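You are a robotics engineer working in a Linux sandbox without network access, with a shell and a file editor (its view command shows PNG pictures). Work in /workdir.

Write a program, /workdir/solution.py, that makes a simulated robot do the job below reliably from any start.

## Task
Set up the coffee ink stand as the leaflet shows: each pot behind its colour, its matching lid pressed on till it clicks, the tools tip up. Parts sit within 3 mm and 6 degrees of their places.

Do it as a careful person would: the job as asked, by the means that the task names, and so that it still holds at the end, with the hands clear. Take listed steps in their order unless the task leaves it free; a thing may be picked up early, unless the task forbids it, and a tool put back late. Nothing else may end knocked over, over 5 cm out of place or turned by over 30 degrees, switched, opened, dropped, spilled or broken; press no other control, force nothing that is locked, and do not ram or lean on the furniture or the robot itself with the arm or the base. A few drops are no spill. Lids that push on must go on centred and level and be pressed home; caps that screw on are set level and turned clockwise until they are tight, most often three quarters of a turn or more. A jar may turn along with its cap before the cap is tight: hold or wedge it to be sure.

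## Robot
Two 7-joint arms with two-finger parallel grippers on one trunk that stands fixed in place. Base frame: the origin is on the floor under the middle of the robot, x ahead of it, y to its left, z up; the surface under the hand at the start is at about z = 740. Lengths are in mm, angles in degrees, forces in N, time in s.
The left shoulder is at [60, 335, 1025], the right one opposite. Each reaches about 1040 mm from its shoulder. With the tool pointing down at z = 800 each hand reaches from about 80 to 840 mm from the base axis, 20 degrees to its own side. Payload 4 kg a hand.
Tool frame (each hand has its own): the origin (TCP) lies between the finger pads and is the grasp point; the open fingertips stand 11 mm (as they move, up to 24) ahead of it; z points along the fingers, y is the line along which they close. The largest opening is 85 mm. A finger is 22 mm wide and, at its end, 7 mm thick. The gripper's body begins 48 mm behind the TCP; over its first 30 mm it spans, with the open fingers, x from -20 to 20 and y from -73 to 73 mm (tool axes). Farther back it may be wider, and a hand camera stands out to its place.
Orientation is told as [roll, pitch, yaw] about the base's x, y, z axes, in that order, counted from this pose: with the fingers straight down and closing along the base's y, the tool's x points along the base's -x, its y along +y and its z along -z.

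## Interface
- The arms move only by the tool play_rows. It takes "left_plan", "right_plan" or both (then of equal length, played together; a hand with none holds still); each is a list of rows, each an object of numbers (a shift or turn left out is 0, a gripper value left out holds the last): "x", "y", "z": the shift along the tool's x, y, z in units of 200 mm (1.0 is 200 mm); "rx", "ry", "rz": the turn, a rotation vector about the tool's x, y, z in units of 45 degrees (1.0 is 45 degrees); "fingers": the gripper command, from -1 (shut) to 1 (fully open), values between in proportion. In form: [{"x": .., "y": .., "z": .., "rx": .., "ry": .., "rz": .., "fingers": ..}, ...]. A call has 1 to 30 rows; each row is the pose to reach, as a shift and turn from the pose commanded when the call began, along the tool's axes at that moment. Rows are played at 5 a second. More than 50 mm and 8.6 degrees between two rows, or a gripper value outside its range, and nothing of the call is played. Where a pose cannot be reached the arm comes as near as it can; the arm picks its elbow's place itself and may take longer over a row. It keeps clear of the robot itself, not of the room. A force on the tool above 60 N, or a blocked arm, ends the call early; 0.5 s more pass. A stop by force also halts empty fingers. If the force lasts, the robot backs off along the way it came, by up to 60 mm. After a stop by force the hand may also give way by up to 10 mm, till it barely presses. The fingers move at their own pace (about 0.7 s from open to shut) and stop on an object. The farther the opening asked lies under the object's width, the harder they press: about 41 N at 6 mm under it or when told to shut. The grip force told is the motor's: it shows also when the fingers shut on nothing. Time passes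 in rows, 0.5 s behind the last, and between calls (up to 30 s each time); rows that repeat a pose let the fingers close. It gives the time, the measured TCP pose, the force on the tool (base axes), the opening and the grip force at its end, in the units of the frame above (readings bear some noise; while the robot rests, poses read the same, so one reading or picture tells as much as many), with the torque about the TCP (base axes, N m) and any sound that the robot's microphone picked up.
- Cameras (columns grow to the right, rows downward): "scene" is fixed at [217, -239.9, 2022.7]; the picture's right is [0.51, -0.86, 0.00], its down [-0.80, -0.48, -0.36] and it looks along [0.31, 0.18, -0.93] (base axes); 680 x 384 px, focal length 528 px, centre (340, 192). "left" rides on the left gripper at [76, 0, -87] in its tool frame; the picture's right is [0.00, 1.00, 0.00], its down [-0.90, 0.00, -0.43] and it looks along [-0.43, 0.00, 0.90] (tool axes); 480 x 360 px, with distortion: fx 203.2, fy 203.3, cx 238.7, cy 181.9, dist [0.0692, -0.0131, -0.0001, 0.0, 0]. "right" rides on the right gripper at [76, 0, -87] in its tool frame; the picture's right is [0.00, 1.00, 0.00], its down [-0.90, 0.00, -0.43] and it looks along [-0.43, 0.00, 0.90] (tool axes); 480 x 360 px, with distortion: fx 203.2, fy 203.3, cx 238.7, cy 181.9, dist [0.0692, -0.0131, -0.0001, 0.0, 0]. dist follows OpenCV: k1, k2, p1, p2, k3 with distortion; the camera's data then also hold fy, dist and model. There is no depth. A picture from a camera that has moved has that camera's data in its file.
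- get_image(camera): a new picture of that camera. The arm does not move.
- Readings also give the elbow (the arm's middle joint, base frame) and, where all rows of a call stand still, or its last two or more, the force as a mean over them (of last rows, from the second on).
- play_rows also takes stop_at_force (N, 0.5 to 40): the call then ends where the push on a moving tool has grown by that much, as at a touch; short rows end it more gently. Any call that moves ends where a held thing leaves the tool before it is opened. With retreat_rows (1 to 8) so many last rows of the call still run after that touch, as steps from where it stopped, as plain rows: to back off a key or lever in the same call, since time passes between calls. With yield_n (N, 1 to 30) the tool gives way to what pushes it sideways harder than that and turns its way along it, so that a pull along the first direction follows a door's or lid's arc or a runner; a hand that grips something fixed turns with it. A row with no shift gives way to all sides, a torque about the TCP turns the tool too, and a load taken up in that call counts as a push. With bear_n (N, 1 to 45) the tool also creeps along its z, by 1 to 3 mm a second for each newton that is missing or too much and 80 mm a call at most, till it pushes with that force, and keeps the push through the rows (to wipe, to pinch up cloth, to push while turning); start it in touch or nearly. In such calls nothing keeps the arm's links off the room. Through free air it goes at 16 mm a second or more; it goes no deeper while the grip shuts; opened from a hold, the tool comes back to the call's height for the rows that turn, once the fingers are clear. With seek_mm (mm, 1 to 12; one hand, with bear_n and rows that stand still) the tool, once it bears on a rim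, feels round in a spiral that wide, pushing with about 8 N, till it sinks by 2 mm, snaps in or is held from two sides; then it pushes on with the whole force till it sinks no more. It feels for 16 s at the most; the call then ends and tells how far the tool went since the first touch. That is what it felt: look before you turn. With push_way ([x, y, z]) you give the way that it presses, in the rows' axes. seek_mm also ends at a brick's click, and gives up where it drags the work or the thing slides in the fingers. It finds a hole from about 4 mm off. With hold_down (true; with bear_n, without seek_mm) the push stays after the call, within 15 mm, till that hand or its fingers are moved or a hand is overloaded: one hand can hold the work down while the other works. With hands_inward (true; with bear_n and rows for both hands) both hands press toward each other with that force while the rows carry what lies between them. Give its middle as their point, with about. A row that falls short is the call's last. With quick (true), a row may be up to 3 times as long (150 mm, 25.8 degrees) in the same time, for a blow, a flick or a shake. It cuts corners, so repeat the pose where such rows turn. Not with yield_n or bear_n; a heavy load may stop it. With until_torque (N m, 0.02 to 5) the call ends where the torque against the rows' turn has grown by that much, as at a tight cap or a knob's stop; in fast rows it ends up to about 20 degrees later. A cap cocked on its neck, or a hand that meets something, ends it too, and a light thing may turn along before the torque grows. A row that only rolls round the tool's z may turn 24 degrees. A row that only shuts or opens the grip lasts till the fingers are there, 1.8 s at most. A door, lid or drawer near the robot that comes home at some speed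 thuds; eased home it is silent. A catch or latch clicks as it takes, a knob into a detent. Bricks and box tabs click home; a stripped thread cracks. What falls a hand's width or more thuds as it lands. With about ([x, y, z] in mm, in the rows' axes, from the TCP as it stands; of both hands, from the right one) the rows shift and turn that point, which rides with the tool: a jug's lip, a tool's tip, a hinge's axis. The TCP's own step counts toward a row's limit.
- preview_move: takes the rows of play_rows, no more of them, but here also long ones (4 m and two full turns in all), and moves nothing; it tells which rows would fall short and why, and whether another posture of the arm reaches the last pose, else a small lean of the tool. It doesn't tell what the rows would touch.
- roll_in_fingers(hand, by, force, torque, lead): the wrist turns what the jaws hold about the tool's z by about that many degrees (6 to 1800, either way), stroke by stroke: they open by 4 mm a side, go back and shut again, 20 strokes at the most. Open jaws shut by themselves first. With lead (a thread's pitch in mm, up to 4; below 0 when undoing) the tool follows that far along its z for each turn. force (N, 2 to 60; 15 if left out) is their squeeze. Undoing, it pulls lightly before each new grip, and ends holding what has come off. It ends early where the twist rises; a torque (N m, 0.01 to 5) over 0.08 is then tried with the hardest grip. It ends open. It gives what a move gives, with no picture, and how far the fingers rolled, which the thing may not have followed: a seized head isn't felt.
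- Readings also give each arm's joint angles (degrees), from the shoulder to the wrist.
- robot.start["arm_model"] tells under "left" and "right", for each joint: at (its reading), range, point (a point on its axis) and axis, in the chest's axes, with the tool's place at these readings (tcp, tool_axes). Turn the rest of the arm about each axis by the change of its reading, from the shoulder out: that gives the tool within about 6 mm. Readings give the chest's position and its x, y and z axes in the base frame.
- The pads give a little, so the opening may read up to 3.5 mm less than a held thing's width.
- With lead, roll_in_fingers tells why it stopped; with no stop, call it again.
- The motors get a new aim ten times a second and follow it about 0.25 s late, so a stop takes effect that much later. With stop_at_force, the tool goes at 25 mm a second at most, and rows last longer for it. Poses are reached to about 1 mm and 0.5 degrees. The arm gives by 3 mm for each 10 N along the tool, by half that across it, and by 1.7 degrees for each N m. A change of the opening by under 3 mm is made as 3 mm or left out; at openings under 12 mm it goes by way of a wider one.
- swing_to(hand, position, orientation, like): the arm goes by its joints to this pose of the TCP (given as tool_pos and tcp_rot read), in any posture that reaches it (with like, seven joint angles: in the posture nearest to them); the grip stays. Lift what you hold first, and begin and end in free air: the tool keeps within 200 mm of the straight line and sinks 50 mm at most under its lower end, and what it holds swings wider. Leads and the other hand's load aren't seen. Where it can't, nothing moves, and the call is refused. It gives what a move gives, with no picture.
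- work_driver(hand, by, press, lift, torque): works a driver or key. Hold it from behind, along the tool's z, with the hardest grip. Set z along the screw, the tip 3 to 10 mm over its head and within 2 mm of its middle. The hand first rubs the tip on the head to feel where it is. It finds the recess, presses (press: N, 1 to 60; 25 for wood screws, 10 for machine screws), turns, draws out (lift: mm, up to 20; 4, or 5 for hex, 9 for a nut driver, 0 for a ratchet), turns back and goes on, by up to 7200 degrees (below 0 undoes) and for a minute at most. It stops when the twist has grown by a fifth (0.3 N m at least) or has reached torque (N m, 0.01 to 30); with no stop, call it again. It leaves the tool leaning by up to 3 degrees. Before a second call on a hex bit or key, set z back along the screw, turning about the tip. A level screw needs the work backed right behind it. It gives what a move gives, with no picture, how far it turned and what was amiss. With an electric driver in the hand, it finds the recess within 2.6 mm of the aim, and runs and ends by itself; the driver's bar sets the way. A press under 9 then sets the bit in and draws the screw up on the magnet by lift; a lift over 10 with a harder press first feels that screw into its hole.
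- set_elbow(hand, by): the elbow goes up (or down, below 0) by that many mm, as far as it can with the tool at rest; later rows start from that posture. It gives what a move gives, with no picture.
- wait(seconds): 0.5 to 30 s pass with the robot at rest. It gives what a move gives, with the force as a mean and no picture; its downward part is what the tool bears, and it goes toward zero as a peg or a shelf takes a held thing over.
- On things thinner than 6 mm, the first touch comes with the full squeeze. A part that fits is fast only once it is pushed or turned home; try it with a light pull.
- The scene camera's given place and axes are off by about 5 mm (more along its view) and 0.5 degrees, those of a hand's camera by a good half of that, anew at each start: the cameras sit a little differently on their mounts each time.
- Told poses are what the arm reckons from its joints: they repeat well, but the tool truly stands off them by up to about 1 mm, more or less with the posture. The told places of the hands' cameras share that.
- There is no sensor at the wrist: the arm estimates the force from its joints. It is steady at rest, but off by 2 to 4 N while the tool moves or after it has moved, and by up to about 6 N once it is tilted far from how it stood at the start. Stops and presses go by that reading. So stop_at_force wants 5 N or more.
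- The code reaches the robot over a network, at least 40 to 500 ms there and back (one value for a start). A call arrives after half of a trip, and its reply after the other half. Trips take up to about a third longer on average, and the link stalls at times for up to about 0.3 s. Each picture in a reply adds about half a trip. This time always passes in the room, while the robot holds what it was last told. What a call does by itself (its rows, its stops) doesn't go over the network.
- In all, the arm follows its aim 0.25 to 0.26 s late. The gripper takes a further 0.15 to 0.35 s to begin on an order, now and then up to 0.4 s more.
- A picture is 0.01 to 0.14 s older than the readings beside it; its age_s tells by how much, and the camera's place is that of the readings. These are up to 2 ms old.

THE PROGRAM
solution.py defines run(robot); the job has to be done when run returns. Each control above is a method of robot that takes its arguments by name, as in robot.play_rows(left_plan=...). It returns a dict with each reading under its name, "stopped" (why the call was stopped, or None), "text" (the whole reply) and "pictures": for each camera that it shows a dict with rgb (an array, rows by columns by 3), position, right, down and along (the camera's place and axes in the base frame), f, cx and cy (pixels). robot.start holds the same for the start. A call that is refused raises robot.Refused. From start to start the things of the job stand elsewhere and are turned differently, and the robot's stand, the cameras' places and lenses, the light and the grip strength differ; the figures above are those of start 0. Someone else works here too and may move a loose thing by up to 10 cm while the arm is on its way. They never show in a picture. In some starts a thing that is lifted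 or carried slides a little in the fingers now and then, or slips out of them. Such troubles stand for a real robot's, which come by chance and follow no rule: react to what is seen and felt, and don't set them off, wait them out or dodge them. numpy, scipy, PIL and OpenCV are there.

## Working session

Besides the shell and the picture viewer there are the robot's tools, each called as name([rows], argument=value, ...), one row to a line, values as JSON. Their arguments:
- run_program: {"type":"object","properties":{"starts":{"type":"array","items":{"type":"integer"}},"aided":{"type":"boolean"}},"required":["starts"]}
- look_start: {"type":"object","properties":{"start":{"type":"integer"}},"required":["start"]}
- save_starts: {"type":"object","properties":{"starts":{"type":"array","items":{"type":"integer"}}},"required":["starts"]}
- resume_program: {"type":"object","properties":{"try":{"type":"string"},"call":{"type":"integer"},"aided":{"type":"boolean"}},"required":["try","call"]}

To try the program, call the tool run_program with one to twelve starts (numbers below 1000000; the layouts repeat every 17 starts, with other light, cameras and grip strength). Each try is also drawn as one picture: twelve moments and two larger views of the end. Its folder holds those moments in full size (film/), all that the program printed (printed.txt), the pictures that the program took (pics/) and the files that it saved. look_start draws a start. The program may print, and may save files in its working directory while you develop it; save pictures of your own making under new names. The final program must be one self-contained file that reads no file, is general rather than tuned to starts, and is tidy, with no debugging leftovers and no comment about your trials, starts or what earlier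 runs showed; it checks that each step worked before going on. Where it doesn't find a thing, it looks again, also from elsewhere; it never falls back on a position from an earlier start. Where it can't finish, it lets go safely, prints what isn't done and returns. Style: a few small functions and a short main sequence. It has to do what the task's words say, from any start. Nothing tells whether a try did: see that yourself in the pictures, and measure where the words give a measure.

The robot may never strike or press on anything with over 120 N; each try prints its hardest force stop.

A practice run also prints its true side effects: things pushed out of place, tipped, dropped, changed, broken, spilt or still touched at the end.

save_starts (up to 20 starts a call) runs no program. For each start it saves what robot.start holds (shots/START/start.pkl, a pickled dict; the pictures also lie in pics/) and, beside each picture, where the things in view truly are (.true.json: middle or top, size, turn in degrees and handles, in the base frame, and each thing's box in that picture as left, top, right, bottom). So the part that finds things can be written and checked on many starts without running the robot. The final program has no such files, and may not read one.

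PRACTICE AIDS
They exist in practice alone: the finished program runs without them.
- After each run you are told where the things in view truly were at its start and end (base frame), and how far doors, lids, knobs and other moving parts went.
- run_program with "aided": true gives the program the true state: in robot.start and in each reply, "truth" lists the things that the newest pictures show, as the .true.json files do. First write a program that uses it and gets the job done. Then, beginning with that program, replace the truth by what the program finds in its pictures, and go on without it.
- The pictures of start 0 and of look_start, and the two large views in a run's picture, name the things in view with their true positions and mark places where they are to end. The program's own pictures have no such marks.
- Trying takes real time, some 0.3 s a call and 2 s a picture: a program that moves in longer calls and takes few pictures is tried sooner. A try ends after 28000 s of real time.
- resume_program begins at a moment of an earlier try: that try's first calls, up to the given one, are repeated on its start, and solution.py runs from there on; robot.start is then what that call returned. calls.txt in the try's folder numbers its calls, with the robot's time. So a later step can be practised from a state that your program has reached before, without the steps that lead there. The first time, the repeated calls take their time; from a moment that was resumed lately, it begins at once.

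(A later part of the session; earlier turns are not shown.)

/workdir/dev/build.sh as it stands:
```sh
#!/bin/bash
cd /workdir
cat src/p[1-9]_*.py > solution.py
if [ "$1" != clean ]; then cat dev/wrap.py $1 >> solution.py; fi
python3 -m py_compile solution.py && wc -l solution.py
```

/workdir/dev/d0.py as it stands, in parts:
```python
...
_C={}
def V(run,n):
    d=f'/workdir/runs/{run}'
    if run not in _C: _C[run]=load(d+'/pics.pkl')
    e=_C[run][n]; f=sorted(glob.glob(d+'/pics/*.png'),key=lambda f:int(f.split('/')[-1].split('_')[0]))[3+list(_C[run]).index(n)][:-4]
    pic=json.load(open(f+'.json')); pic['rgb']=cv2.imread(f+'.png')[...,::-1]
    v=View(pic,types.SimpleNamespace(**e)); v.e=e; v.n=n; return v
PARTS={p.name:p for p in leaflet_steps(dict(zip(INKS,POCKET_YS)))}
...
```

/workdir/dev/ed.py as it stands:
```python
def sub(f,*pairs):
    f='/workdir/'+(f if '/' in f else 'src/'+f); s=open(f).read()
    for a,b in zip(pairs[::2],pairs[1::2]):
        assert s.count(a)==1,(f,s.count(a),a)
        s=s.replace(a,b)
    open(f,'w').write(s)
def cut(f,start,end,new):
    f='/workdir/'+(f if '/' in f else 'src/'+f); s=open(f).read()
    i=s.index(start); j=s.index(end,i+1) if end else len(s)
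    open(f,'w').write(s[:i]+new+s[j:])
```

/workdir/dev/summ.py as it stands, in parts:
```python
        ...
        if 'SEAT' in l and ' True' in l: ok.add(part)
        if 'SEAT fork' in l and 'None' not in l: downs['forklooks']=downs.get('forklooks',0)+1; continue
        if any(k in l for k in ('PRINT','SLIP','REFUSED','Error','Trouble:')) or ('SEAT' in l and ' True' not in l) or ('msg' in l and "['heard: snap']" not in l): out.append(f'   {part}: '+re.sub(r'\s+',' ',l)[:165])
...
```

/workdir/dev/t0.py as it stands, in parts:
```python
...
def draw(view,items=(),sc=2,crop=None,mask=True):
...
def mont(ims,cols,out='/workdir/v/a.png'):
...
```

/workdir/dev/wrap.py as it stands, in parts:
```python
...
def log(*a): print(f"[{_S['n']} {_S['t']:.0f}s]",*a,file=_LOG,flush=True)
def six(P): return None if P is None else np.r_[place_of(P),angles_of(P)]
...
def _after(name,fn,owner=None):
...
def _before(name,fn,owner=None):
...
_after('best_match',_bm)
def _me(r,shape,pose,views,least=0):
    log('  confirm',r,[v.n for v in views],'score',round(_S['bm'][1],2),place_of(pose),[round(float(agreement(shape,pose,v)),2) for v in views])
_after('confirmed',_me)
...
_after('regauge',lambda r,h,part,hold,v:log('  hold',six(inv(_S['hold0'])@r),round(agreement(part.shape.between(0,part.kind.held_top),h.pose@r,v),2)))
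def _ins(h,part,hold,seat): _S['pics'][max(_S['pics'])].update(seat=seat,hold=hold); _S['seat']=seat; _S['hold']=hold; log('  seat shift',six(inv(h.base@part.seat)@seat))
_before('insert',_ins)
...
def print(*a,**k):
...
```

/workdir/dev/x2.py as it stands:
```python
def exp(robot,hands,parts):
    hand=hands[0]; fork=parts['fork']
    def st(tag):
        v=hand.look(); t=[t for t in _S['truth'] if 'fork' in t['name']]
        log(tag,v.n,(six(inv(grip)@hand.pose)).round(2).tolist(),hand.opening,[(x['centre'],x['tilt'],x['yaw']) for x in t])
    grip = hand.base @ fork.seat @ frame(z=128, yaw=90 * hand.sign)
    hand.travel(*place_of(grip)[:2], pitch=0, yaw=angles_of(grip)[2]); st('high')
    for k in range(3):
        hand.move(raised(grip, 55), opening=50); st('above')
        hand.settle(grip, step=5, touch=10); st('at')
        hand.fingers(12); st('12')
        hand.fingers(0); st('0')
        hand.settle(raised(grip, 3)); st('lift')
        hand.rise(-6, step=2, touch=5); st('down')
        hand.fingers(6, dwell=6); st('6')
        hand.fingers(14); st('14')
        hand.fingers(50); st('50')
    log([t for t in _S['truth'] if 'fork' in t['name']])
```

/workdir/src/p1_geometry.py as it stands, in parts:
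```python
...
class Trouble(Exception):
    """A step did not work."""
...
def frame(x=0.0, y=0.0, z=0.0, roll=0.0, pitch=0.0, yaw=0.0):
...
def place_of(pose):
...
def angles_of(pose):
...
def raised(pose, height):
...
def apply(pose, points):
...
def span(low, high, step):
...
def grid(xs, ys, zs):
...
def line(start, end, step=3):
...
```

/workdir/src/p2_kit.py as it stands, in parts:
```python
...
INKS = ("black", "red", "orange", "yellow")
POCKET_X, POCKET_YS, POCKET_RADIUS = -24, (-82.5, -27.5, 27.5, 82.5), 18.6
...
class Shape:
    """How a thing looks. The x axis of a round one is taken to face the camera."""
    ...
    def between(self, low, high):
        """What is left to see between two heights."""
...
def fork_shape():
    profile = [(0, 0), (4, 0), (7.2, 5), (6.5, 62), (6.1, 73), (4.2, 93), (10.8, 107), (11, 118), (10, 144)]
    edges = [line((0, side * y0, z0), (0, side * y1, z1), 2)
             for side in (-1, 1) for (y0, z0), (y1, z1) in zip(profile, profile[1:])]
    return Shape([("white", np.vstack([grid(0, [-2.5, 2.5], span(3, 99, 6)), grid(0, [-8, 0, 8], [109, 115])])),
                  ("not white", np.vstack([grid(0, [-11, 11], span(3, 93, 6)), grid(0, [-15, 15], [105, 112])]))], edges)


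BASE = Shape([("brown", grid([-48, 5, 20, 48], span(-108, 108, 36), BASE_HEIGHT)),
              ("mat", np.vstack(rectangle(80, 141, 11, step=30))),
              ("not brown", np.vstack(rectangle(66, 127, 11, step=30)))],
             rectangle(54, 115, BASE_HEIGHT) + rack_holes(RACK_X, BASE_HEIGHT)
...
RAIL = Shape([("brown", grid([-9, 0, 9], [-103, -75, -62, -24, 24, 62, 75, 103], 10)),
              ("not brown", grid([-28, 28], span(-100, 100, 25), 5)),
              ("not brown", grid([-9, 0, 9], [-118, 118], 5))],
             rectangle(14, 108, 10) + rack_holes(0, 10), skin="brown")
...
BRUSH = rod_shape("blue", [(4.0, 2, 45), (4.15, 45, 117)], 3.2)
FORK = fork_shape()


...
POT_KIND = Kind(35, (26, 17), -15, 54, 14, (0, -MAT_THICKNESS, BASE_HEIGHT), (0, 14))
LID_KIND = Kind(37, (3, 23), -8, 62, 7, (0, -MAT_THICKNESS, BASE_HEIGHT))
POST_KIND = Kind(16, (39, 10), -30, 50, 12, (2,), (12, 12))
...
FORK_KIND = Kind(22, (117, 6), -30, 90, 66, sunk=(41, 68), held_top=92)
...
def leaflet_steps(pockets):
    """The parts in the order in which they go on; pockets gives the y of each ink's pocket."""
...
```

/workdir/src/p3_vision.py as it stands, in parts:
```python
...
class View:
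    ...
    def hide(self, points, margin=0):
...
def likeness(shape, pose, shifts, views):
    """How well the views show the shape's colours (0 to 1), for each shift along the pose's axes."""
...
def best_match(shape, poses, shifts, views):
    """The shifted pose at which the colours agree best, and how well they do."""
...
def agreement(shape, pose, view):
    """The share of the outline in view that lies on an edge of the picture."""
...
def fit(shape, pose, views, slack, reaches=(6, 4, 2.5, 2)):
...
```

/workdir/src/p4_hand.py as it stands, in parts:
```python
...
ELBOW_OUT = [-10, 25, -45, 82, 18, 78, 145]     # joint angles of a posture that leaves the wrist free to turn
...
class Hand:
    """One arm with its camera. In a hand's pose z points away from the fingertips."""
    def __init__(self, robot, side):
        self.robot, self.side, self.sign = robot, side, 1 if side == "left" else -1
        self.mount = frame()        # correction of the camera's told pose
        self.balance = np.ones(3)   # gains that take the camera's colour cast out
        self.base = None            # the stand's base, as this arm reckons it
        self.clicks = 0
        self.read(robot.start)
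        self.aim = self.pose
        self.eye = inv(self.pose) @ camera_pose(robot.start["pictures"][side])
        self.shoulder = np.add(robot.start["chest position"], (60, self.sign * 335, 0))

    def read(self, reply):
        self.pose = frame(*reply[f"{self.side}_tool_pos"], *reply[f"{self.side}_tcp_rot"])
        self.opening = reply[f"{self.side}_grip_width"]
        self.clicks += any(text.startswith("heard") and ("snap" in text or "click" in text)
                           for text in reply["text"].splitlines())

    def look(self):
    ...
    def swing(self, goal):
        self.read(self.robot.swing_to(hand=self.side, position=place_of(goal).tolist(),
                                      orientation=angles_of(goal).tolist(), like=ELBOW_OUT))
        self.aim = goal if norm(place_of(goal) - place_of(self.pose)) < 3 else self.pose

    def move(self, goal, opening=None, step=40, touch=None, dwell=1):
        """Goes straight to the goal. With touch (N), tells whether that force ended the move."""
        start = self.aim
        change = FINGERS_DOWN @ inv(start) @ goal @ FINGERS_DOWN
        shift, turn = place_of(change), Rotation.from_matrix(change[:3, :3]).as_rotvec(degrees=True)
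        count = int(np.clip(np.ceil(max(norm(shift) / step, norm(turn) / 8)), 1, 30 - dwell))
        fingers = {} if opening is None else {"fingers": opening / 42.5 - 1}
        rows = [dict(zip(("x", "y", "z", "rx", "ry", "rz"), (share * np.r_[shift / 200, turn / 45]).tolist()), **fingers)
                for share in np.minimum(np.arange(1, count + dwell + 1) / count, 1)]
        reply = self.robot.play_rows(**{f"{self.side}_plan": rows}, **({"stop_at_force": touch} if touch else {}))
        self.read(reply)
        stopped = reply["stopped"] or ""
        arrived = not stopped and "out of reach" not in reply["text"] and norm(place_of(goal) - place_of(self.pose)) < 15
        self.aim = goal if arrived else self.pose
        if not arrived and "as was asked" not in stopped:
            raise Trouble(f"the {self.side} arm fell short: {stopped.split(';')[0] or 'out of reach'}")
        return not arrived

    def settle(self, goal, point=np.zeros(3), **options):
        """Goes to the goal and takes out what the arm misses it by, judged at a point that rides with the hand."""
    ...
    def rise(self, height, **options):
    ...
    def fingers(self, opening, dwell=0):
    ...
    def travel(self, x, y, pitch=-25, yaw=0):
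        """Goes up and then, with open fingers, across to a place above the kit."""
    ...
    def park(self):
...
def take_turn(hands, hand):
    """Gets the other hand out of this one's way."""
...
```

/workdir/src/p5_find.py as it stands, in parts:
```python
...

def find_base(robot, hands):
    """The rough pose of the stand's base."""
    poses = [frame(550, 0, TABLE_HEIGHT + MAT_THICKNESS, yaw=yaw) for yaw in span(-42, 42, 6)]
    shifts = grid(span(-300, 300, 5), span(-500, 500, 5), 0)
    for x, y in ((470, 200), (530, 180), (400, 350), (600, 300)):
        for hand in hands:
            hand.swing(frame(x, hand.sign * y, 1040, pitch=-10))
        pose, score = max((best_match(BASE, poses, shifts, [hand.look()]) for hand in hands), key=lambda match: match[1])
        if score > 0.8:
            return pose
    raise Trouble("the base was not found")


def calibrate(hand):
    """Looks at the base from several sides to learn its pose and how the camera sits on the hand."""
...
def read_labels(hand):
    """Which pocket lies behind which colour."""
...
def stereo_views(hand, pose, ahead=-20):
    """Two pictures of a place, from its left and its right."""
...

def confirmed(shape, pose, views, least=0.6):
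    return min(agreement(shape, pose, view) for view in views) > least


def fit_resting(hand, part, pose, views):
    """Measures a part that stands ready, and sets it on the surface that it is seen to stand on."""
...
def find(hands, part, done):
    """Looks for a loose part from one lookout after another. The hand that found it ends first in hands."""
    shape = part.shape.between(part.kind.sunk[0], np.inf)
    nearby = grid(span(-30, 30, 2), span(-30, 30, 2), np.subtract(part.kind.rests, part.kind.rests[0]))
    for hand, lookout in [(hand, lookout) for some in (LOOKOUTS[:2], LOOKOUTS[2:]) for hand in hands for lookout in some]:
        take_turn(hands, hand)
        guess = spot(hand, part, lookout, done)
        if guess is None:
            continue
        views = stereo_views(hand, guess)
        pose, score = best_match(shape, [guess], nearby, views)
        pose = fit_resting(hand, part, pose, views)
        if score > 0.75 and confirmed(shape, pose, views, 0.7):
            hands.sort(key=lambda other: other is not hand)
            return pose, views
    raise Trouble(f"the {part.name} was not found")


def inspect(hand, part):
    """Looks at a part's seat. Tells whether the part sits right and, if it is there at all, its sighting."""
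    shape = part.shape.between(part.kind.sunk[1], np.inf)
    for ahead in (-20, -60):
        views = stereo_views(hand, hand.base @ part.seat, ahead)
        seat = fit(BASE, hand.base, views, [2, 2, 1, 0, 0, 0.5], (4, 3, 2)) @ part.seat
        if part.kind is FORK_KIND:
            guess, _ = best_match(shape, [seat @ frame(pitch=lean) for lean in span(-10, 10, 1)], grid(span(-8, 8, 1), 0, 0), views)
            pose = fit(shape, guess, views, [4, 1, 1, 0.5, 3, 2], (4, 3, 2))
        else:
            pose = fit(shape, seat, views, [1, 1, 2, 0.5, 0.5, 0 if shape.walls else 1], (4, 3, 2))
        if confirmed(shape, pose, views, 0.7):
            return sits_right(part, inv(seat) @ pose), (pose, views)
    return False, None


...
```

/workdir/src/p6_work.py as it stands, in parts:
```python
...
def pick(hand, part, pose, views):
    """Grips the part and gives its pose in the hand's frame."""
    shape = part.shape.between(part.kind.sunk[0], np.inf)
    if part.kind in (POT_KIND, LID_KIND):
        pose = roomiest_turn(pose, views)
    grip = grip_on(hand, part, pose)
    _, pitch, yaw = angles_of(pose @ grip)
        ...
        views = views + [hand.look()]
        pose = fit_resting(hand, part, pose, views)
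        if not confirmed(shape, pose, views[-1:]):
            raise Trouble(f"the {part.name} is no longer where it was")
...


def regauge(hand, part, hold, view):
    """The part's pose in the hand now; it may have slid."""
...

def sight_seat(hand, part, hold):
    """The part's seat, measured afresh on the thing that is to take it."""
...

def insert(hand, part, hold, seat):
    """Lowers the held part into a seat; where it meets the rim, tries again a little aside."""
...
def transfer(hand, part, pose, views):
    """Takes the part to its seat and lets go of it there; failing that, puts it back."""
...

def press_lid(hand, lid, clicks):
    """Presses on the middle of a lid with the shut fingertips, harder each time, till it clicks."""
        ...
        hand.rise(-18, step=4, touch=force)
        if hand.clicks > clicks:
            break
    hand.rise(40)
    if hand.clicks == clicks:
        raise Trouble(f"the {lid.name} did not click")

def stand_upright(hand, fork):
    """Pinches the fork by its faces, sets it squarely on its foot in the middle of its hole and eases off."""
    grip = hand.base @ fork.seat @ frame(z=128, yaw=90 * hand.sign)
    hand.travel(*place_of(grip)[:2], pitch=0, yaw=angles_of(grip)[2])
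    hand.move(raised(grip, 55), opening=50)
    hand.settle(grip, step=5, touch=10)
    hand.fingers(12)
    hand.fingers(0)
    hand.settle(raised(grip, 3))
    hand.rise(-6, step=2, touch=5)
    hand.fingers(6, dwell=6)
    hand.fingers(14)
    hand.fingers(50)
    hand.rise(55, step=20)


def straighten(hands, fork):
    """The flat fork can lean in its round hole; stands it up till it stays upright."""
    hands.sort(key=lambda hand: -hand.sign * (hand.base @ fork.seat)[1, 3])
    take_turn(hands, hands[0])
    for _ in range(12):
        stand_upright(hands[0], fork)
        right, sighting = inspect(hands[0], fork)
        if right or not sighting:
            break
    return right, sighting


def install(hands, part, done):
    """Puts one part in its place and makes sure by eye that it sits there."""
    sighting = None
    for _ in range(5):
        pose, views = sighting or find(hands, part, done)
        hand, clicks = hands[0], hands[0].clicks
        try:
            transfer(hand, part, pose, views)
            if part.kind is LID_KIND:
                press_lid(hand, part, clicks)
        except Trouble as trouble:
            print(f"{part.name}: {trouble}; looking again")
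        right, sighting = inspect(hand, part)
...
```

resume_program(try="018_start1", call=617, aided=true)

```text
start 1: the program ran to its end; ended at 690 s after 4 calls; force stops 0; side effects: none; picture: runs/019_start1/film.png
truly, at the start (base frame, mm): pale coffee ink pot middle [615.0, 270.0, 768.0], turned -90.0 degrees; light coffee ink pot middle [549.0, 190.0, 768.0], turned 165.0 degrees; strong coffee ink pot middle [535.0, 270.0, 768.0], turned -90.0 degrees; dark coffee ink pot middle [630.0, 209.0, 768.0], turned -56.0 degrees; rail post middle [695.0, 180.0, 784.0], turned -90.0 degrees; rail post middle [695.0, 120.0, 784.0], turned -90.0 degrees; tool rail middle [760.0, 150.0, 762.0], turned -90.0 degrees; inking fork middle [695.0, -190.0, 825.0], turned -90.0 degrees; wash brush middle [695.0, -120.0, 828.0], turned -90.0 degrees; dip pen middle [695.0, -60.0, 826.0], turned -90.0 degrees; pot lid middle [535.0, -270.0, 755.0], turned -90.0 degrees; pot lid middle [615.0, -270.0, 755.0], turned -90.0 degrees; pot lid middle [615.0, -190.0, 755.0], turned -90.0 degrees; pot lid middle [535.0, -190.0, 755.0], turned -90.0 degrees; ink stand base middle [565.0, 0.0, 760.0], turned -90.0 degrees; ink stand project board middle [635.0, 0.0, 764.0], turned -90.0 degrees
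truly, at the end (base frame, mm): pale coffee ink pot middle [542.0, 82.0, 776.0], turned -90.0 degrees; light coffee ink pot middle [542.0, 28.0, 776.0], turned 165.0 degrees; strong coffee ink pot middle [542.0, -28.0, 776.0], turned -90.0 degrees; dark coffee ink pot middle [541.0, -83.0, 776.0], turned -57.0 degrees; rail post middle [599.0, 92.0, 792.0], turned -90.0 degrees; rail post middle [599.0, -92.0, 792.0], turned -90.0 degrees; tool rail middle [599.0, 0.0, 818.0], turned -90.0 degrees; inking fork middle [606.0, 48.0, 833.0], turned -90.0 degrees; wash brush middle [599.0, -1.0, 836.0], turned -90.0 degrees; dip pen middle [600.0, -49.0, 834.0], turned -90.0 degrees; pot lid middle [542.0, 82.0, 794.0], turned -90.0 degrees; pot lid middle [542.0, 28.0, 794.0], turned -90.0 degrees; pot lid middle [542.0, -28.0, 795.0], turned -90.0 degrees; pot lid middle [541.0, -83.0, 794.0], turned -90.0 degrees; ink stand base middle [566.0, 0.0, 760.0], turned -90.0 degrees; ink stand project board middle [635.0, 0.0, 764.0], turned -90.0 degrees
topped.split(';')[0] or 'out of reach'}")
<run_path>.Trouble: the left arm fell short: out of reach
```

```bash
cd /workdir/dev; sed -i "s/    hand=hands\[0\]; fork=parts\['fork'\]/    hand=hands[0]; fork=parts['fork']; take_turn(hands,hand)/" x2.py; ./res.sh 018_start1 dev/x2.py
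```

```text
914 solution.py
```

resume_program(try="018_start1", call=617, aided=true)

```text
start 1: the program ran to its end; ended at 741 s after 61 calls; force stops 0; side effects: none; picture: runs/020_start1/film.png
truly, at the start (base frame, mm): pale coffee ink pot middle [615.0, 270.0, 768.0], turned -90.0 degrees; light coffee ink pot middle [549.0, 190.0, 768.0], turned 165.0 degrees; strong coffee ink pot middle [535.0, 270.0, 768.0], turned -90.0 degrees; dark coffee ink pot middle [630.0, 209.0, 768.0], turned -56.0 degrees; rail post middle [695.0, 180.0, 784.0], turned -90.0 degrees; rail post middle [695.0, 120.0, 784.0], turned -90.0 degrees; tool rail middle [760.0, 150.0, 762.0], turned -90.0 degrees; inking fork middle [695.0, -190.0, 825.0], turned -90.0 degrees; wash brush middle [695.0, -120.0, 828.0], turned -90.0 degrees; dip pen middle [695.0, -60.0, 826.0], turned -90.0 degrees; pot lid middle [535.0, -270.0, 755.0], turned -90.0 degrees; pot lid middle [615.0, -270.0, 755.0], turned -90.0 degrees; pot lid middle [615.0, -190.0, 755.0], turned -90.0 degrees; pot lid middle [535.0, -190.0, 755.0], turned -90.0 degrees; ink stand base middle [565.0, 0.0, 760.0], turned -90.0 degrees; ink stand project board middle [635.0, 0.0, 764.0], turned -90.0 degrees
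truly, at the end (base frame, mm): pale coffee ink pot middle [542.0, 82.0, 776.0], turned -90.0 degrees; light coffee ink pot middle [542.0, 28.0, 776.0], turned 165.0 degrees; strong coffee ink pot middle [542.0, -28.0, 776.0], turned -90.0 degrees; dark coffee ink pot middle [541.0, -83.0, 776.0], turned -57.0 degrees; rail post middle [599.0, 92.0, 792.0], turned -90.0 degrees; rail post middle [599.0, -92.0, 792.0], turned -90.0 degrees; tool rail middle [599.0, 0.0, 818.0], turned -90.0 degrees; inking fork middle [599.0, 47.0, 833.0], turned -90.0 degrees; wash brush middle [599.0, -1.0, 836.0], turned -90.0 degrees; dip pen middle [600.0, -49.0, 834.0], turned -90.0 degrees; pot lid middle [542.0, 82.0, 794.0], turned -90.0 degrees; pot lid middle [542.0, 28.0, 794.0], turned -90.0 degrees; pot lid middle [542.0, -28.0, 795.0], turned -90.0 degrees; pot lid middle [541.0, -83.0, 794.0], turned -90.0 degrees; ink stand base middle [566.0, 0.0, 760.0], turned -90.0 degrees; ink stand project board middle [635.0, 0.0, 764.0], turned -90.0 degrees
```

```bash
cd /workdir/dev; grep -v "down 5" ../runs/020_start1/log.txt | cut -d' ' -f3- | cut -c1-400; ls ../runs/020_start1/pics | head -8; cat > d2.py <<'E'
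import cv2,glob,numpy as np
fs=sorted(glob.glob('/workdir/runs/020_start1/pics/*left.png'),key=lambda f:int(f.split('/')[-1].split('_')[0]))[-28:]
ims=[cv2.resize(cv2.imread(fs[k])[::-1,::-1][20:260,160:320],None,fx=1.5,fy=1.5,interpolation=cv2.INTER_CUBIC) for k in (0,1,2,4,7,9,10,19)]
cv2.imwrite('/workdir/v/a.png',np.vstack([np.hstack(ims[:4]),np.hstack(ims[4:])]))
E
python3 d2.py
```

```text
high 4 [0.31, -0.65, 79.95, 0.09, 0.21, 0.05] 85.2 [([606.0, 48.0, 833.0], 4, -90.0)]
above 6 [0.66, -0.82, 55.29, 0.03, -0.19, 0.03] 50.5 [([606.0, 48.0, 833.0], 4, -90.0)]
at 9 [-0.13, 0.31, 1.01, 0.01, -0.2, 0.02] 50.5 [([606.0, 48.0, 833.0], 4, -90.0)]
12 11 [0.05, 0.41, 0.1, 0.01, -0.2, 0.02] 12.4 [([597.0, 48.0, 833.0], 3, -90.0)]
0 13 [0.05, 0.41, 0.1, 0.01, -0.2, 0.02] 2.5 [([599.0, 48.0, 833.0], 0, -90.0)]
lift 15 [0.13, 0.5, 3.37, 0.01, -0.18, 0.01] 2.5 [([598.0, 48.0, 836.0], 0, -90.0)]
down 17 [0.14, 0.37, 0.09, 0.01, -0.19, -0.01] 2.5 [([598.0, 48.0, 833.0], 0, -90.0)]
6 19 [0.16, 0.31, -0.01, 0.03, -0.19, 0.0] 6.5 [([598.0, 48.0, 833.0], 0, -90.0)]
14 21 [0.16, 0.33, -0.01, 0.03, -0.19, 0.0] 14.3 [([597.0, 48.0, 833.0], 1, -90.0)]
50 23 [0.06, 0.31, -0.01, 0.03, -0.19, -0.0] 50.5 [([597.0, 48.0, 833.0], 1, -90.0)]
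above 25 [0.06, 0.07, 55.39, 0.05, -0.19, 0.01] 50.5 [([597.0, 48.0, 833.0], 1, -90.0)]
at 27 [-0.06, 0.45, -0.01, 0.04, -0.19, 0.02] 50.5 [([597.0, 48.0, 833.0], 1, -90.0)]
12 29 [-0.07, 0.44, 0.17, 0.03, -0.18, 0.02] 12.4 [([597.0, 48.0, 833.0], 1, -90.0)]
0 31 [-0.07, 0.44, 0.17, 0.03, -0.18, 0.02] 2.5 [([598.0, 48.0, 833.0], 0, -90.0)]
lift 33 [-0.37, 0.31, 3.17, 0.03, -0.18, 0.01] 2.5 [([599.0, 48.0, 836.0], 0, -90.0)]
down 35 [-0.38, 0.05, 0.17, 0.03, -0.18, 0.02] 2.5 [([599.0, 47.0, 833.0], 0, -90.0)]
6 37 [-0.46, -0.02, 0.07, 0.05, -0.18, 0.02] 5.9 [([598.0, 47.0, 833.0], 1, -90.0)]
14 39 [-0.46, -0.03, 0.07, 0.05, -0.18, 0.02] 13.9 [([598.0, 47.0, 833.0], 1, -90.0)]
50 41 [-0.36, -0.02, 0.07, 0.05, -0.18, 0.02] 49.9 [([598.0, 47.0, 833.0], 1, -90.0)]
above 43 [0.32, -0.05, 55.66, 0.03, -0.17, 0.02] 49.9 [([598.0, 47.0, 833.0], 1, -90.0)]
at 45 [-0.46, -0.01, 0.19, 0.07, -0.19, 0.01] 49.9 [([598.0, 47.0, 833.0], 1, -90.0)]
12 47 [-0.46, -0.02, 0.27, 0.07, -0.18, 0.01] 12.1 [([598.0, 47.0, 833.0], 1, -90.0)]
0 49 [-0.46, -0.02, 0.27, 0.06, -0.18, 0.01] 2.5 [([599.0, 47.0, 833.0], 0, -90.0)]
lift 51 [-0.15, 0.1, 2.99, 0.07, -0.19, 0.02] 2.5 [([599.0, 47.0, 836.0], 0, -90.0)]
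6 55 [-0.31, -0.01, 0.34, 0.08, -0.22, 0.0] 5.6 [([599.0, 47.0, 833.0], 0, -90.0)]
14 57 [-0.31, -0.01, 0.34, 0.08, -0.22, 0.0] 13.6 [([599.0, 47.0, 833.0], 0, -90.0)]
50 59 [-0.31, -0.01, 0.34, 0.08, -0.22, -0.0] 49.6 [([599.0, 47.0, 833.0], 0, -90.0)]
[{'name': 'inking fork', 'centre': [599.0, 47.0, 833.0], 'size': [22.0, 4.0, 152.0], 'yaw': -90.0, 'tilt': 0, 'foot_top_z': [757.0, 909.0]}]
end
670_right.json
670_right.png
672_left.json
672_left.png
673_right.json
673_right.png
676_left.json
676_left.png
```

View /workdir/v/a.png

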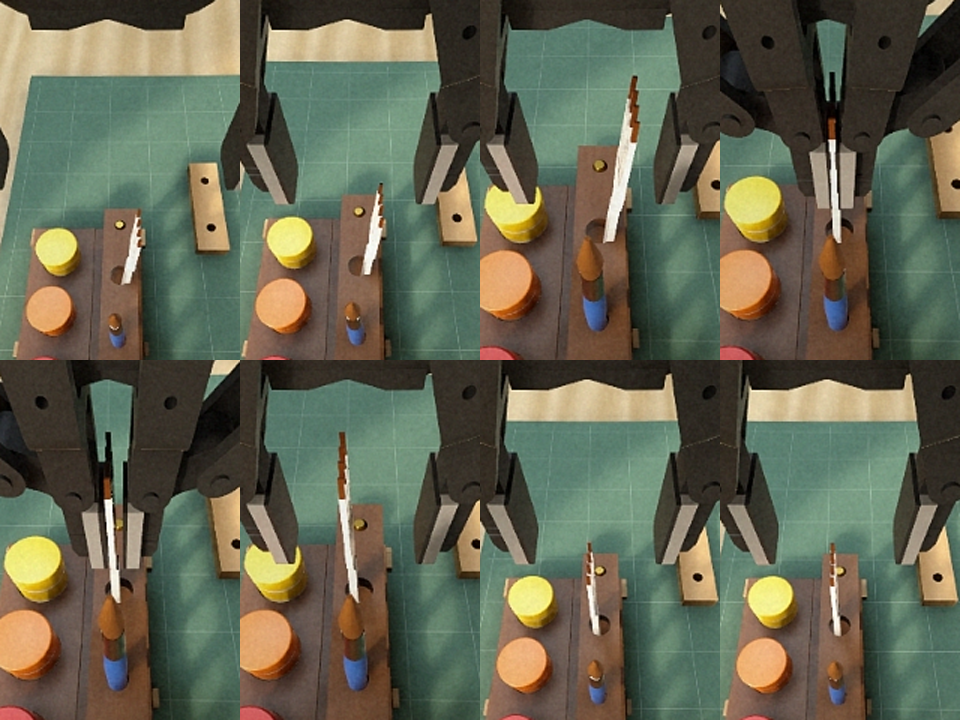

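```bash
cd /workdir/dev; python3 - <<'E'
from ed import *
sub('dev/d0.py','[3+list(_C[run]).index(n)]','[list(_C[run]).index(n)-len(_C[run])]')
sub('p2_kit.py','''

BASE = Shape(''','''

def fork_profile_shape():
    """The fork seen edge on."""
    heights = span(78, 138, 4)
    return Shape([("white", grid([-0.7, 0.7], 0, heights)), ("not white", grid([-4, 4], 0, heights))],
                 [grid(face, 0, heights) for face in (-1.7, 1.7)])


BASE = Shape(''','FORK = fork_shape()\n','FORK, FORK_PROFILE = fork_shape(), fork_profile_shape()\n')
E
cat > d2.py <<'E'
exec(open('d0.py').read())
run='020_start1'; ims=[]; fork=PARTS['fork']
for n in (4,6,9,25,27,43,45,59):
    v=V(run,n); B=v.e['base']
    rail=fit(RAIL,B@fork.onto.seat,[v],[1.5,1.5,.5,0,0,.5],(5,3,2,2)); seat=rail@inv(fork.onto.seat)@fork.seat
    g,s=best_match(FORK_PROFILE,[seat@frame(pitch=l) for l in span(-9,9,1)],grid(span(-6,6,.5),0,0),[v])
    P=fit(FORK_PROFILE,g,[v],[2,0,0,0,2,0],(3,2))
    o=inv(seat)@P
    print(n,six(inv(B@fork.seat)@seat)[:3],round(agreement(RAIL,rail,v),2),'guess',six(inv(seat)@g)[[0,4]],round(s,2),'fit',six(o)[[0,4]],'mid/top',apply(o,grid(0,0,[76,140]))[:,0],round(agreement(FORK_PROFILE,P,v),2),[(t['centre'][0],t['tilt']) for t in v.e['truth'] if 'fork' in t['name']])
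    ims.append(draw(v,[(FORK_PROFILE,P),(RAIL,rail)],sc=3,crop=(apply(seat,np.array([0,0,100])),(240,360))))
mont(ims,4)
E
python3 d2.py
```

```text
4 [ 1.15 -0.47  0.06] 0.85 guess [4. 2.] 0.81 fit [0.61 3.65] mid/top [5.45 9.53] 0.8 [(606.0, 4)]
6 [ 1.04 -0.28 -0.08] 0.93 guess [5.5 2. ] 0.79 fit [4.4  1.95] mid/top [6.99 9.17] 0.63 [(606.0, 4)]
9 [ 1.05 -0.57  0.09] 0.86 guess [1.5 4. ] 0.94 fit [0.38 3.94] mid/top [ 5.6  10.01] 0.9 [(606.0, 4)]
25 [ 0.71 -0.13 -0.03] 0.84 guess [-5.  1.] 0.94 fit [-6.61  1.41] mid/top [-4.74 -3.16] 0.9 [(597.0, 1)]
27 [ 0.91 -0.28  0.1 ] 0.87 guess [ 0. -2.] 0.95 fit [-2.57 -0.88] mid/top [-3.73 -4.72] 0.93 [(597.0, 1)]
43 [ 0.7  -0.21 -0.02] 0.86 guess [-3.5  1. ] 0.94 fit [-3.14  0.4 ] mid/top [-2.61 -2.17] 0.87 [(598.0, 1)]
45 [ 1.03 -0.55  0.13] 0.92 guess [ 1. -2.] 0.98 fit [-1.44 -0.69] mid/top [-2.36 -3.13] 0.93 [(598.0, 1)]
59 [ 0.87 -0.21  0.32] 0.88 guess [-1.  0.] 0.98 fit [-1.45  0.13] mid/top [-1.27 -1.12] 0.97 [(599.0, 0)]
```

View /workdir/v/a.png

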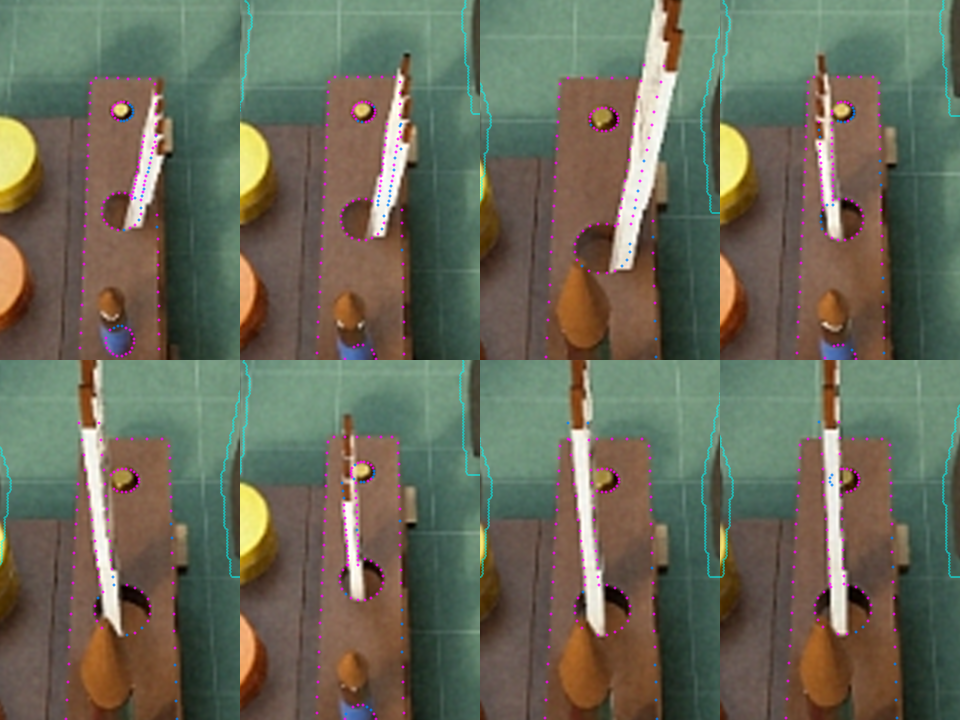

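```bash
cd /workdir/dev; cat > d4.py <<'E'
exec(open('d0.py').read())
import re,collections
res=collections.defaultdict(list)
for run in ('017_start7','018_start1','018_start3','018_start6','018_start9','015_start1'):
    L=open(f'../runs/{run}/log.txt').read().split('\n'); part=None
    for i,l in enumerate(L):
        if '== ' in l: part=l.split('== ')[1]
        m=re.search(r'confirm (\w+) \[(\d+), (\d+)\] score \S+ \[(.*?)\] \[(.*)\]',l)
        if not m: continue
        vs=[V(run,int(m[2])),V(run,int(m[3]))]; P=vs[0].e['base'].copy(); P[:3,3]=list(map(float,m[4].split())); p=PARTS[part]
        ins=norm((inv(vs[0].e['base']@p.seat)@P)[:2,3])<15
        if part=='fork' and ins: continue
        s=likeness(p.shape.between(p.kind.sunk[int(ins)],999),P,np.zeros((1,3)),vs)[0]
        res[(part,ins,m[1])].append((round(float(s),2),min(map(float,m[5].split(',')))))
for k in sorted(res): print(k,' '.join('%.2f/%.2f'%x for x in res[k][:7]))
E
python3 d4.py
```

```text
('black lid', np.False_, 'True') 0.99/1.00 0.99/0.94 0.99/1.00 1.00/1.00 1.00/1.00 0.98/0.90
('black lid', np.True_, 'True') 1.00/0.98 0.92/1.00 0.98/0.98 0.99/0.96 1.00/1.00 0.88/0.98
('black pot', np.False_, 'True') 1.00/0.97 0.98/0.94 1.00/0.91 1.00/0.99 1.00/1.00 1.00/0.96 1.00/0.94
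('black pot', np.True_, 'False') 0.00/0.43 0.00/0.56
('black pot', np.True_, 'True') 1.00/0.97 0.93/0.91 1.00/0.97 1.00/0.99 1.00/0.99 0.98/0.97
('brush', np.False_, 'True') 0.81/0.96 0.93/0.94 0.90/0.97 0.81/0.95 0.84/0.98
('brush', np.True_, 'True') 0.98/0.94 0.97/0.90 0.98/0.94 0.94/0.94 0.98/0.96
('fork', np.False_, 'True') 0.98/0.88 0.99/0.77 0.93/0.95 1.00/0.87 0.94/0.94
('left post', np.False_, 'True') 1.00/0.90 1.00/0.92 1.00/0.92 1.00/0.94 1.00/0.93
('left post', np.True_, 'True') 0.73/0.99 0.83/0.97 0.93/0.98 0.71/0.98 0.89/0.99
('orange lid', np.False_, 'True') 0.97/1.00 1.00/0.98 1.00/1.00 1.00/0.98 1.00/0.98 1.00/1.00 1.00/0.98
('orange lid', np.True_, 'False') 0.00/0.59 0.00/0.69
('orange lid', np.True_, 'True') 1.00/0.92 0.95/0.80 1.00/0.94 1.00/0.94 1.00/0.94 0.98/0.86
('orange pot', np.False_, 'True') 0.97/0.99 1.00/0.91 1.00/0.97 0.98/0.97 0.98/0.99 1.00/0.94
('orange pot', np.True_, 'True') 0.97/0.97 1.00/0.87 1.00/0.96 1.00/0.99 0.98/0.99 1.00/0.86
('pen', np.False_, 'True') 0.84/0.92 0.87/0.77 0.87/0.96 0.80/0.93 0.84/0.92
('pen', np.True_, 'True') 0.97/0.92 1.00/0.92 1.00/0.90 1.00/0.94 1.00/0.94
('rail', np.False_, 'True') 1.00/1.00 1.00/1.00 1.00/1.00 1.00/1.00 1.00/1.00
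('rail', np.True_, 'True') 0.84/0.94 0.86/0.94 0.82/0.94 0.82/0.96 0.82/0.95
('red lid', np.False_, 'True') 0.98/1.00 1.00/1.00 1.00/1.00 1.00/1.00 0.99/1.00 1.00/0.98
('red lid', np.True_, 'True') 0.99/0.98 1.00/0.98 1.00/0.98 1.00/0.88 1.00/0.98 1.00/0.92
('red pot', np.False_, 'True') 0.95/0.97 1.00/0.97 1.00/0.99 1.00/1.00 1.00/0.99 1.00/0.99
('red pot', np.True_, 'True') 0.93/0.97 1.00/0.92 1.00/0.97 1.00/0.99 0.98/0.99 1.00/0.91
('right post', np.False_, 'True') 1.00/0.95 1.00/0.95 1.00/0.95 1.00/0.96 1.00/0.93
('right post', np.True_, 'True') 0.89/0.95 0.80/0.98 0.96/0.98 0.71/0.96 0.94/0.91
('yellow lid', np.False_, 'True') 0.96/0.98 0.98/0.94 1.00/0.98 0.98/0.94 0.98/0.98 0.99/0.96 0.99/0.96
('yellow lid', np.True_, 'False') 0.63/0.69 0.66/0.67 0.00/0.47 0.66/0.69 0.00/0.49 0.66/0.67 0.64/0.67
('yellow lid', np.True_, 'True') 0.98/0.92 1.00/0.76 1.00/0.88 1.00/0.92 1.00/0.84 0.63/0.73
('yellow pot', np.False_, 'True') 0.95/0.97 1.00/0.90 1.00/0.95 1.00/0.99 1.00/1.00 0.98/0.95
('yellow pot', np.True_, 'True') 0.91/0.99 1.00/0.84 0.98/0.94 0.97/0.99 0.95/0.97 1.00/0.81
```

```bash
cd /workdir/dev; cat > d5.py <<'E'
exec(open('d0.py').read())
import re
fork=PARTS['fork']; out=[]
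F2=Shape(FORK.spots,[e+(f,0,0) for e in FORK.edges for f in (-1.7,1.7)])
for run in ('018_start1','018_start6','018_start9'):
    L=open(f'../runs/{run}/log.txt').read().split('\n')
    for i,l in enumerate(L):
        if 'SEAT fork' not in l: continue
        m=re.search(r'confirm (\w+) \[(\d+), (\d+)\]',L[i-1]); vs=[V(run,int(m[2])),V(run,int(m[3]))]; B=vs[0].e['base']
        t=[t for t in vs[1].e['truth'] if 'fork' in t['name']][0]
        s1=fit(BASE,B,vs,[2,2,1,0,0,.5],(4,3,2))@fork.seat
        s2=fit(RAIL,B@fork.onto.seat,vs,[1.5,1.5,.5,0,0,.5],(5,3,2,2))@inv(fork.onto.seat)@fork.seat
        row=[t['centre'][0]-599.6,(inv(B@fork.seat)@s1)[0,3],(inv(B@fork.seat)@s2)[0,3]]
        for sh in (FORK,F2):
            shape=sh.between(68,999)
            g,_=best_match(shape,[s2@frame(pitch=l) for l in span(-10,10,1)],grid(span(-8,8,1),0,0),vs)
            P=fit(shape,g,vs,[4,1,1,.5,3,2],(4,3,2)); row+=[apply(inv(s2)@P,np.array([0,0,76]))[0]-row[0],apply(inv(s2)@P,np.array([0,0,110]))[0]]
        out.append(row)
o=np.array(out); print(o[::2].round(1)); print(o.mean(0),o.std(0))
E
python3 d5.py
```

```text
[[  6.4   0.4   0.6  -1.2   7.1  -0.2   8.5]
 [ -6.6   0.9   1.   -0.5 -10.2   0.   -9.8]
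 [ -1.6   0.7   0.7  -1.   -2.8  -0.1  -1.8]
 [ -1.6   1.    0.9  -1.   -3.6  -0.9  -4.7]
 [ -1.6   1.1   1.4  -1.2  -3.   -0.   -2.4]
 [ -1.6   0.8   0.9  -1.4  -3.1  -0.2  -2.8]
 [ -6.6   1.2   1.   -1.  -10.1   0.2  -9.3]
 [  1.4   0.4   0.3   0.5   1.    0.6   2.1]
 [ -0.6   0.5   0.1  -1.2  -1.7   0.1  -1.1]
 [ -7.6   0.6   0.    0.4 -10.    1.1  -8.7]
 [ -1.6   0.1  -0.1  -0.3  -2.4   0.1  -1.3]
 [ -0.6   0.4   0.5  -1.8  -1.8  -0.5  -1. ]
 [ -1.6   0.4   0.4  -1.7  -3.1  -0.3  -3.5]
 [ -6.6   0.4   0.5  -1.7 -10.2   0.3 -10.3]
 [ -6.6   0.3   0.3  -1.8 -10.3  -0.1 -10.8]
 [ -6.6   0.3   0.3  -1.5  -9.9   0.3 -10.3]]
[-2.01  0.62  0.55 -0.99 -3.51  0.06 -3.1 ] [4.27 0.28 0.35 0.6  5.87 0.4  6.22]
```

```bash
cd /workdir/dev; python3 - <<'E'
from ed import *
cut('p2_kit.py','def fork_profile_shape','BASE = Shape(','')
sub('p2_kit.py','FORK, FORK_PROFILE = fork_shape(), fork_profile_shape()','FORK = fork_shape()',
'''    edges = [line((0, side * y0, z0), (0, side * y1, z1), 2)
             for side in (-1, 1) for''','''    edges = [line((face, side * y0, z0), (face, side * y1, z1), 2)
             for face in (-1.7, 1.7) for side in (-1, 1) for''')
sub('p4_hand.py','self.clicks = 0\n','self.clicked = False        # whether a click was heard while it moved\n',
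'''        self.clicks += any(text.startswith("heard") and ("snap" in text or "click" in text)
                           for text in reply["text"].splitlines())
''','''        self.clicked |= any(text.startswith("heard") and ("snap" in text or "click" in text)
                            for text in reply["text"].splitlines())

    def order(self, control, **arguments):
        try:
            reply = control(**arguments)
        except self.robot.Refused as refusal:
            raise Trouble(f"a move of the {self.side} arm was refused") from refusal
        self.read(reply)
        return reply
''',
'''        self.read(self.robot.swing_to(hand=self.side, position=place_of(goal).tolist(),
                                      orientation=angles_of(goal).tolist(), like=ELBOW_OUT))
        self.aim = goal if norm(place_of(goal) - place_of(self.pose)) < 3 else self.pose
''','''        self.order(self.robot.swing_to, hand=self.side, position=place_of(goal).tolist(),
                   orientation=angles_of(goal).tolist(), like=ELBOW_OUT)
        self.aim = self.pose
''',
'''        reply = self.robot.play_rows(**{f"{self.side}_plan": rows}, **({"stop_at_force": touch} if touch else {}))
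        self.read(reply)
''','''        reply = self.order(self.robot.play_rows, **{f"{self.side}_plan": rows}, **({"stop_at_force": touch} if touch else {}))
''')
sub('p5_find.py','def find_base(robot, hands):','def find_base(hands):',
'''def confirmed(shape, pose, views, least=0.6):
    return min(agreement(shape, pose, view) for view in views) > least
''','''def confirmed(shape, pose, views):
    """Whether the views show both the outline and the colours of the shape at that pose."""
    return min(agreement(shape, pose, view) for view in views) + likeness(shape, pose, np.zeros((1, 3)), views)[0] > 1.48


def follow_base(hands):
    """Looks whether the base has been moved, and if so, where to."""
    known = hands[0].base
    views = stereo_views(hands[0], known)
    poses = [known @ frame(yaw=yaw) for yaw in span(-45, 45, 3)]
    rough, _ = best_match(BASE, poses, grid(span(-120, 120, 3), span(-120, 120, 3), 0), views)
    old, new = (fit(BASE, pose, views, [6, 6, 0, 0, 0, 3], (8, 6, 4, 2.5)) for pose in (known, rough))
    seen = new if agreement(BASE, new, views[0]) > agreement(BASE, old, views[0]) + 0.1 else old
    if norm(place_of(seen) - place_of(known)) > 3:
        for hand in hands:
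            hand.base = hand.base @ inv(known) @ seen


def measure_seat(hand, part, view):
    """The part's seat, measured afresh on the thing that is to take it."""
    shape = part.onto.shape
    slack = [1.5, 1.5, 0, 0, 0, 0] if shape.walls else [1.5, 1.5, 0.5, 0, 0, 0.5]
    pose = fit(shape, hand.base @ part.onto.seat, [view], slack, (5, 3, 2, 2))
    if agreement(shape, pose, view) < 0.45:
        raise Trouble(f"the {part.onto.name} is no longer where it was")
    return pose @ inv(part.onto.seat) @ part.seat
''',
'''        pose, score = best_match(shape, [guess], nearby, views)
        pose = fit_resting(hand, part, pose, views)
        if score > 0.75 and confirmed(shape, pose, views, 0.7):''','''        pose = fit_resting(hand, part, best_match(shape, [guess], nearby, views)[0], views)
        if confirmed(shape, pose, views):''',
'if confirmed(shape, pose, views, 0.7):','if confirmed(shape, pose, views):')
sub('p6_work.py','if not confirmed(shape, pose, views[-1:]):','if agreement(shape, pose, views[-1]) < 0.6:')
cut('p6_work.py','def sight_seat','def insert','''def look_past(hand, part, hold):
    """A picture in which the held part is blanked out."""
    view = hand.look()
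    view.hide(apply(hand.pose @ regauge(hand, part, hold, view), np.vstack(part.shape.edges)), margin=8)
    return view


''')
sub('p6_work.py','sight_seat(hand, part, hold)','measure_seat(hand, part, look_past(hand, part, hold))',
'def press_lid(hand, lid, clicks):','def press_lid(hand, lid):','if hand.clicks > clicks:\n            break','if hand.clicked:\n            break','if hand.clicks == clicks:','if not hand.clicked:')
cut('p6_work.py','def stand_upright',None,'''def stand_upright(hand, fork):
    """Pinches the fork by its faces, sets it squarely on its foot in the middle of its hole and eases off."""
    pinch = frame(z=128, yaw=90 * hand.sign)
    grip = hand.base @ fork.seat @ pinch
    hand.travel(*place_of(grip)[:2], pitch=0, yaw=angles_of(grip)[2])
    hand.move(raised(grip, 55), opening=50)
    grip = measure_seat(hand, fork, hand.look()) @ pinch
    hand.settle(grip, step=5, touch=10)
    hand.fingers(12)
    hand.fingers(0)
    hand.settle(raised(grip, 3), place_of(inv(pinch)))
    hand.rise(-6, step=2, touch=5)
    hand.fingers(6, dwell=6)
    hand.fingers(14)
    hand.fingers(50)
    hand.rise(55, step=20)


def straighten(hands, fork):
    """The flat fork can lean in its round hole; stands it up till it stays upright."""
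    hands.sort(key=lambda hand: -hand.sign * (hand.base @ fork.seat)[1, 3])
    take_turn(hands, hands[0])
    for _ in range(12):
        stand_upright(hands[0], fork)
        right, sighting = inspect(hands[0], fork)
        if right or not sighting:
            return


# ---------------------------------------------------------------- the job

def install(hands, part, done):
    """Puts one part in its place and makes sure by eye, and of a lid by ear, that it sits there."""
    sighting = None
    for hand in hands:
        hand.clicked = False
    for _ in range(8):
        pose, views = sighting or find(hands, part, done)
        try:
            transfer(hands[0], part, pose, views)
            if part.kind is LID_KIND:
                press_lid(hands[0], part)
            if part.kind is FORK_KIND and not inspect(hands[0], part)[0]:
                straighten(hands, part)
        except Trouble as trouble:
            print(f"{part.name}: {trouble}; looking again")
            follow_base(hands)
        right, sighting = inspect(hands[0], part)
        if right and (part.kind is not LID_KIND or hands[0].clicked):
            return
    raise Trouble(f"the {part.name} could not be put in its place")


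def survey(hands):
    """Finds and measures the base, and gives the leaflet's steps for the colours on it."""
    base = find_base(hands)
    for hand in hands:
        hand.base = base
    for hand in reversed(hands):
        take_turn(hands, hand)
        calibrate(hand)
    return leaflet_steps(read_labels(hands[0]))


def out_of_place(hand, parts):
    """Looks over the finished stand. The lids vouch for their pots, and the rail for its posts."""
    return [part for part in parts if part.kind not in (POT_KIND, POST_KIND) and not inspect(hand, part)[0]]


def withdraw(hand):
    try:
        if hand.base is not None:
            hand.park()
    except Trouble as trouble:
        print(f"The {hand.side} hand could not be parked: {trouble}.")


def run(robot):
    hands = [Hand(robot, "left"), Hand(robot, "right")]
    steps, done = leaflet_steps(dict(zip(INKS, POCKET_YS))), []
    try:
        steps = survey(hands)
        for part in steps:
            install(hands, part, done)
            done.append(part)
        for part in out_of_place(hands[0], steps):
            done.remove(part)
    except Trouble as trouble:
        print(f"Stopped: {trouble}.")
    for hand in hands:
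        withdraw(hand)
    left = [part.name for part in steps if part not in done]
    print(f"Not in place: {', '.join(left)}." if left else "The stand is set up.")
''')
sub('dev/wrap.py','''def _me(r,shape,pose,views,least=0):
    log('  confirm',r,[v.n for v in views],'score',round(_S['bm'][1],2),''','''_after('measure_seat',lambda r,h,part,v:log('  sight',v.n,six(inv(h.base@part.seat)@r),round(agreement(part.onto.shape,r@inv(part.seat)@part.onto.seat,v),2)))
_before('out_of_place',lambda *a:log('== final'))
def _me(r,shape,pose,views):
    log('  confirm',r,[v.n for v in views],'score',round(likeness(shape,pose,np.zeros((1,3)),views)[0],2),''',"; log('  seat shift',six(inv(h.base@part.seat)@seat))","")
E
cd ..; dev/build.sh
```

```text
948 solution.py
```

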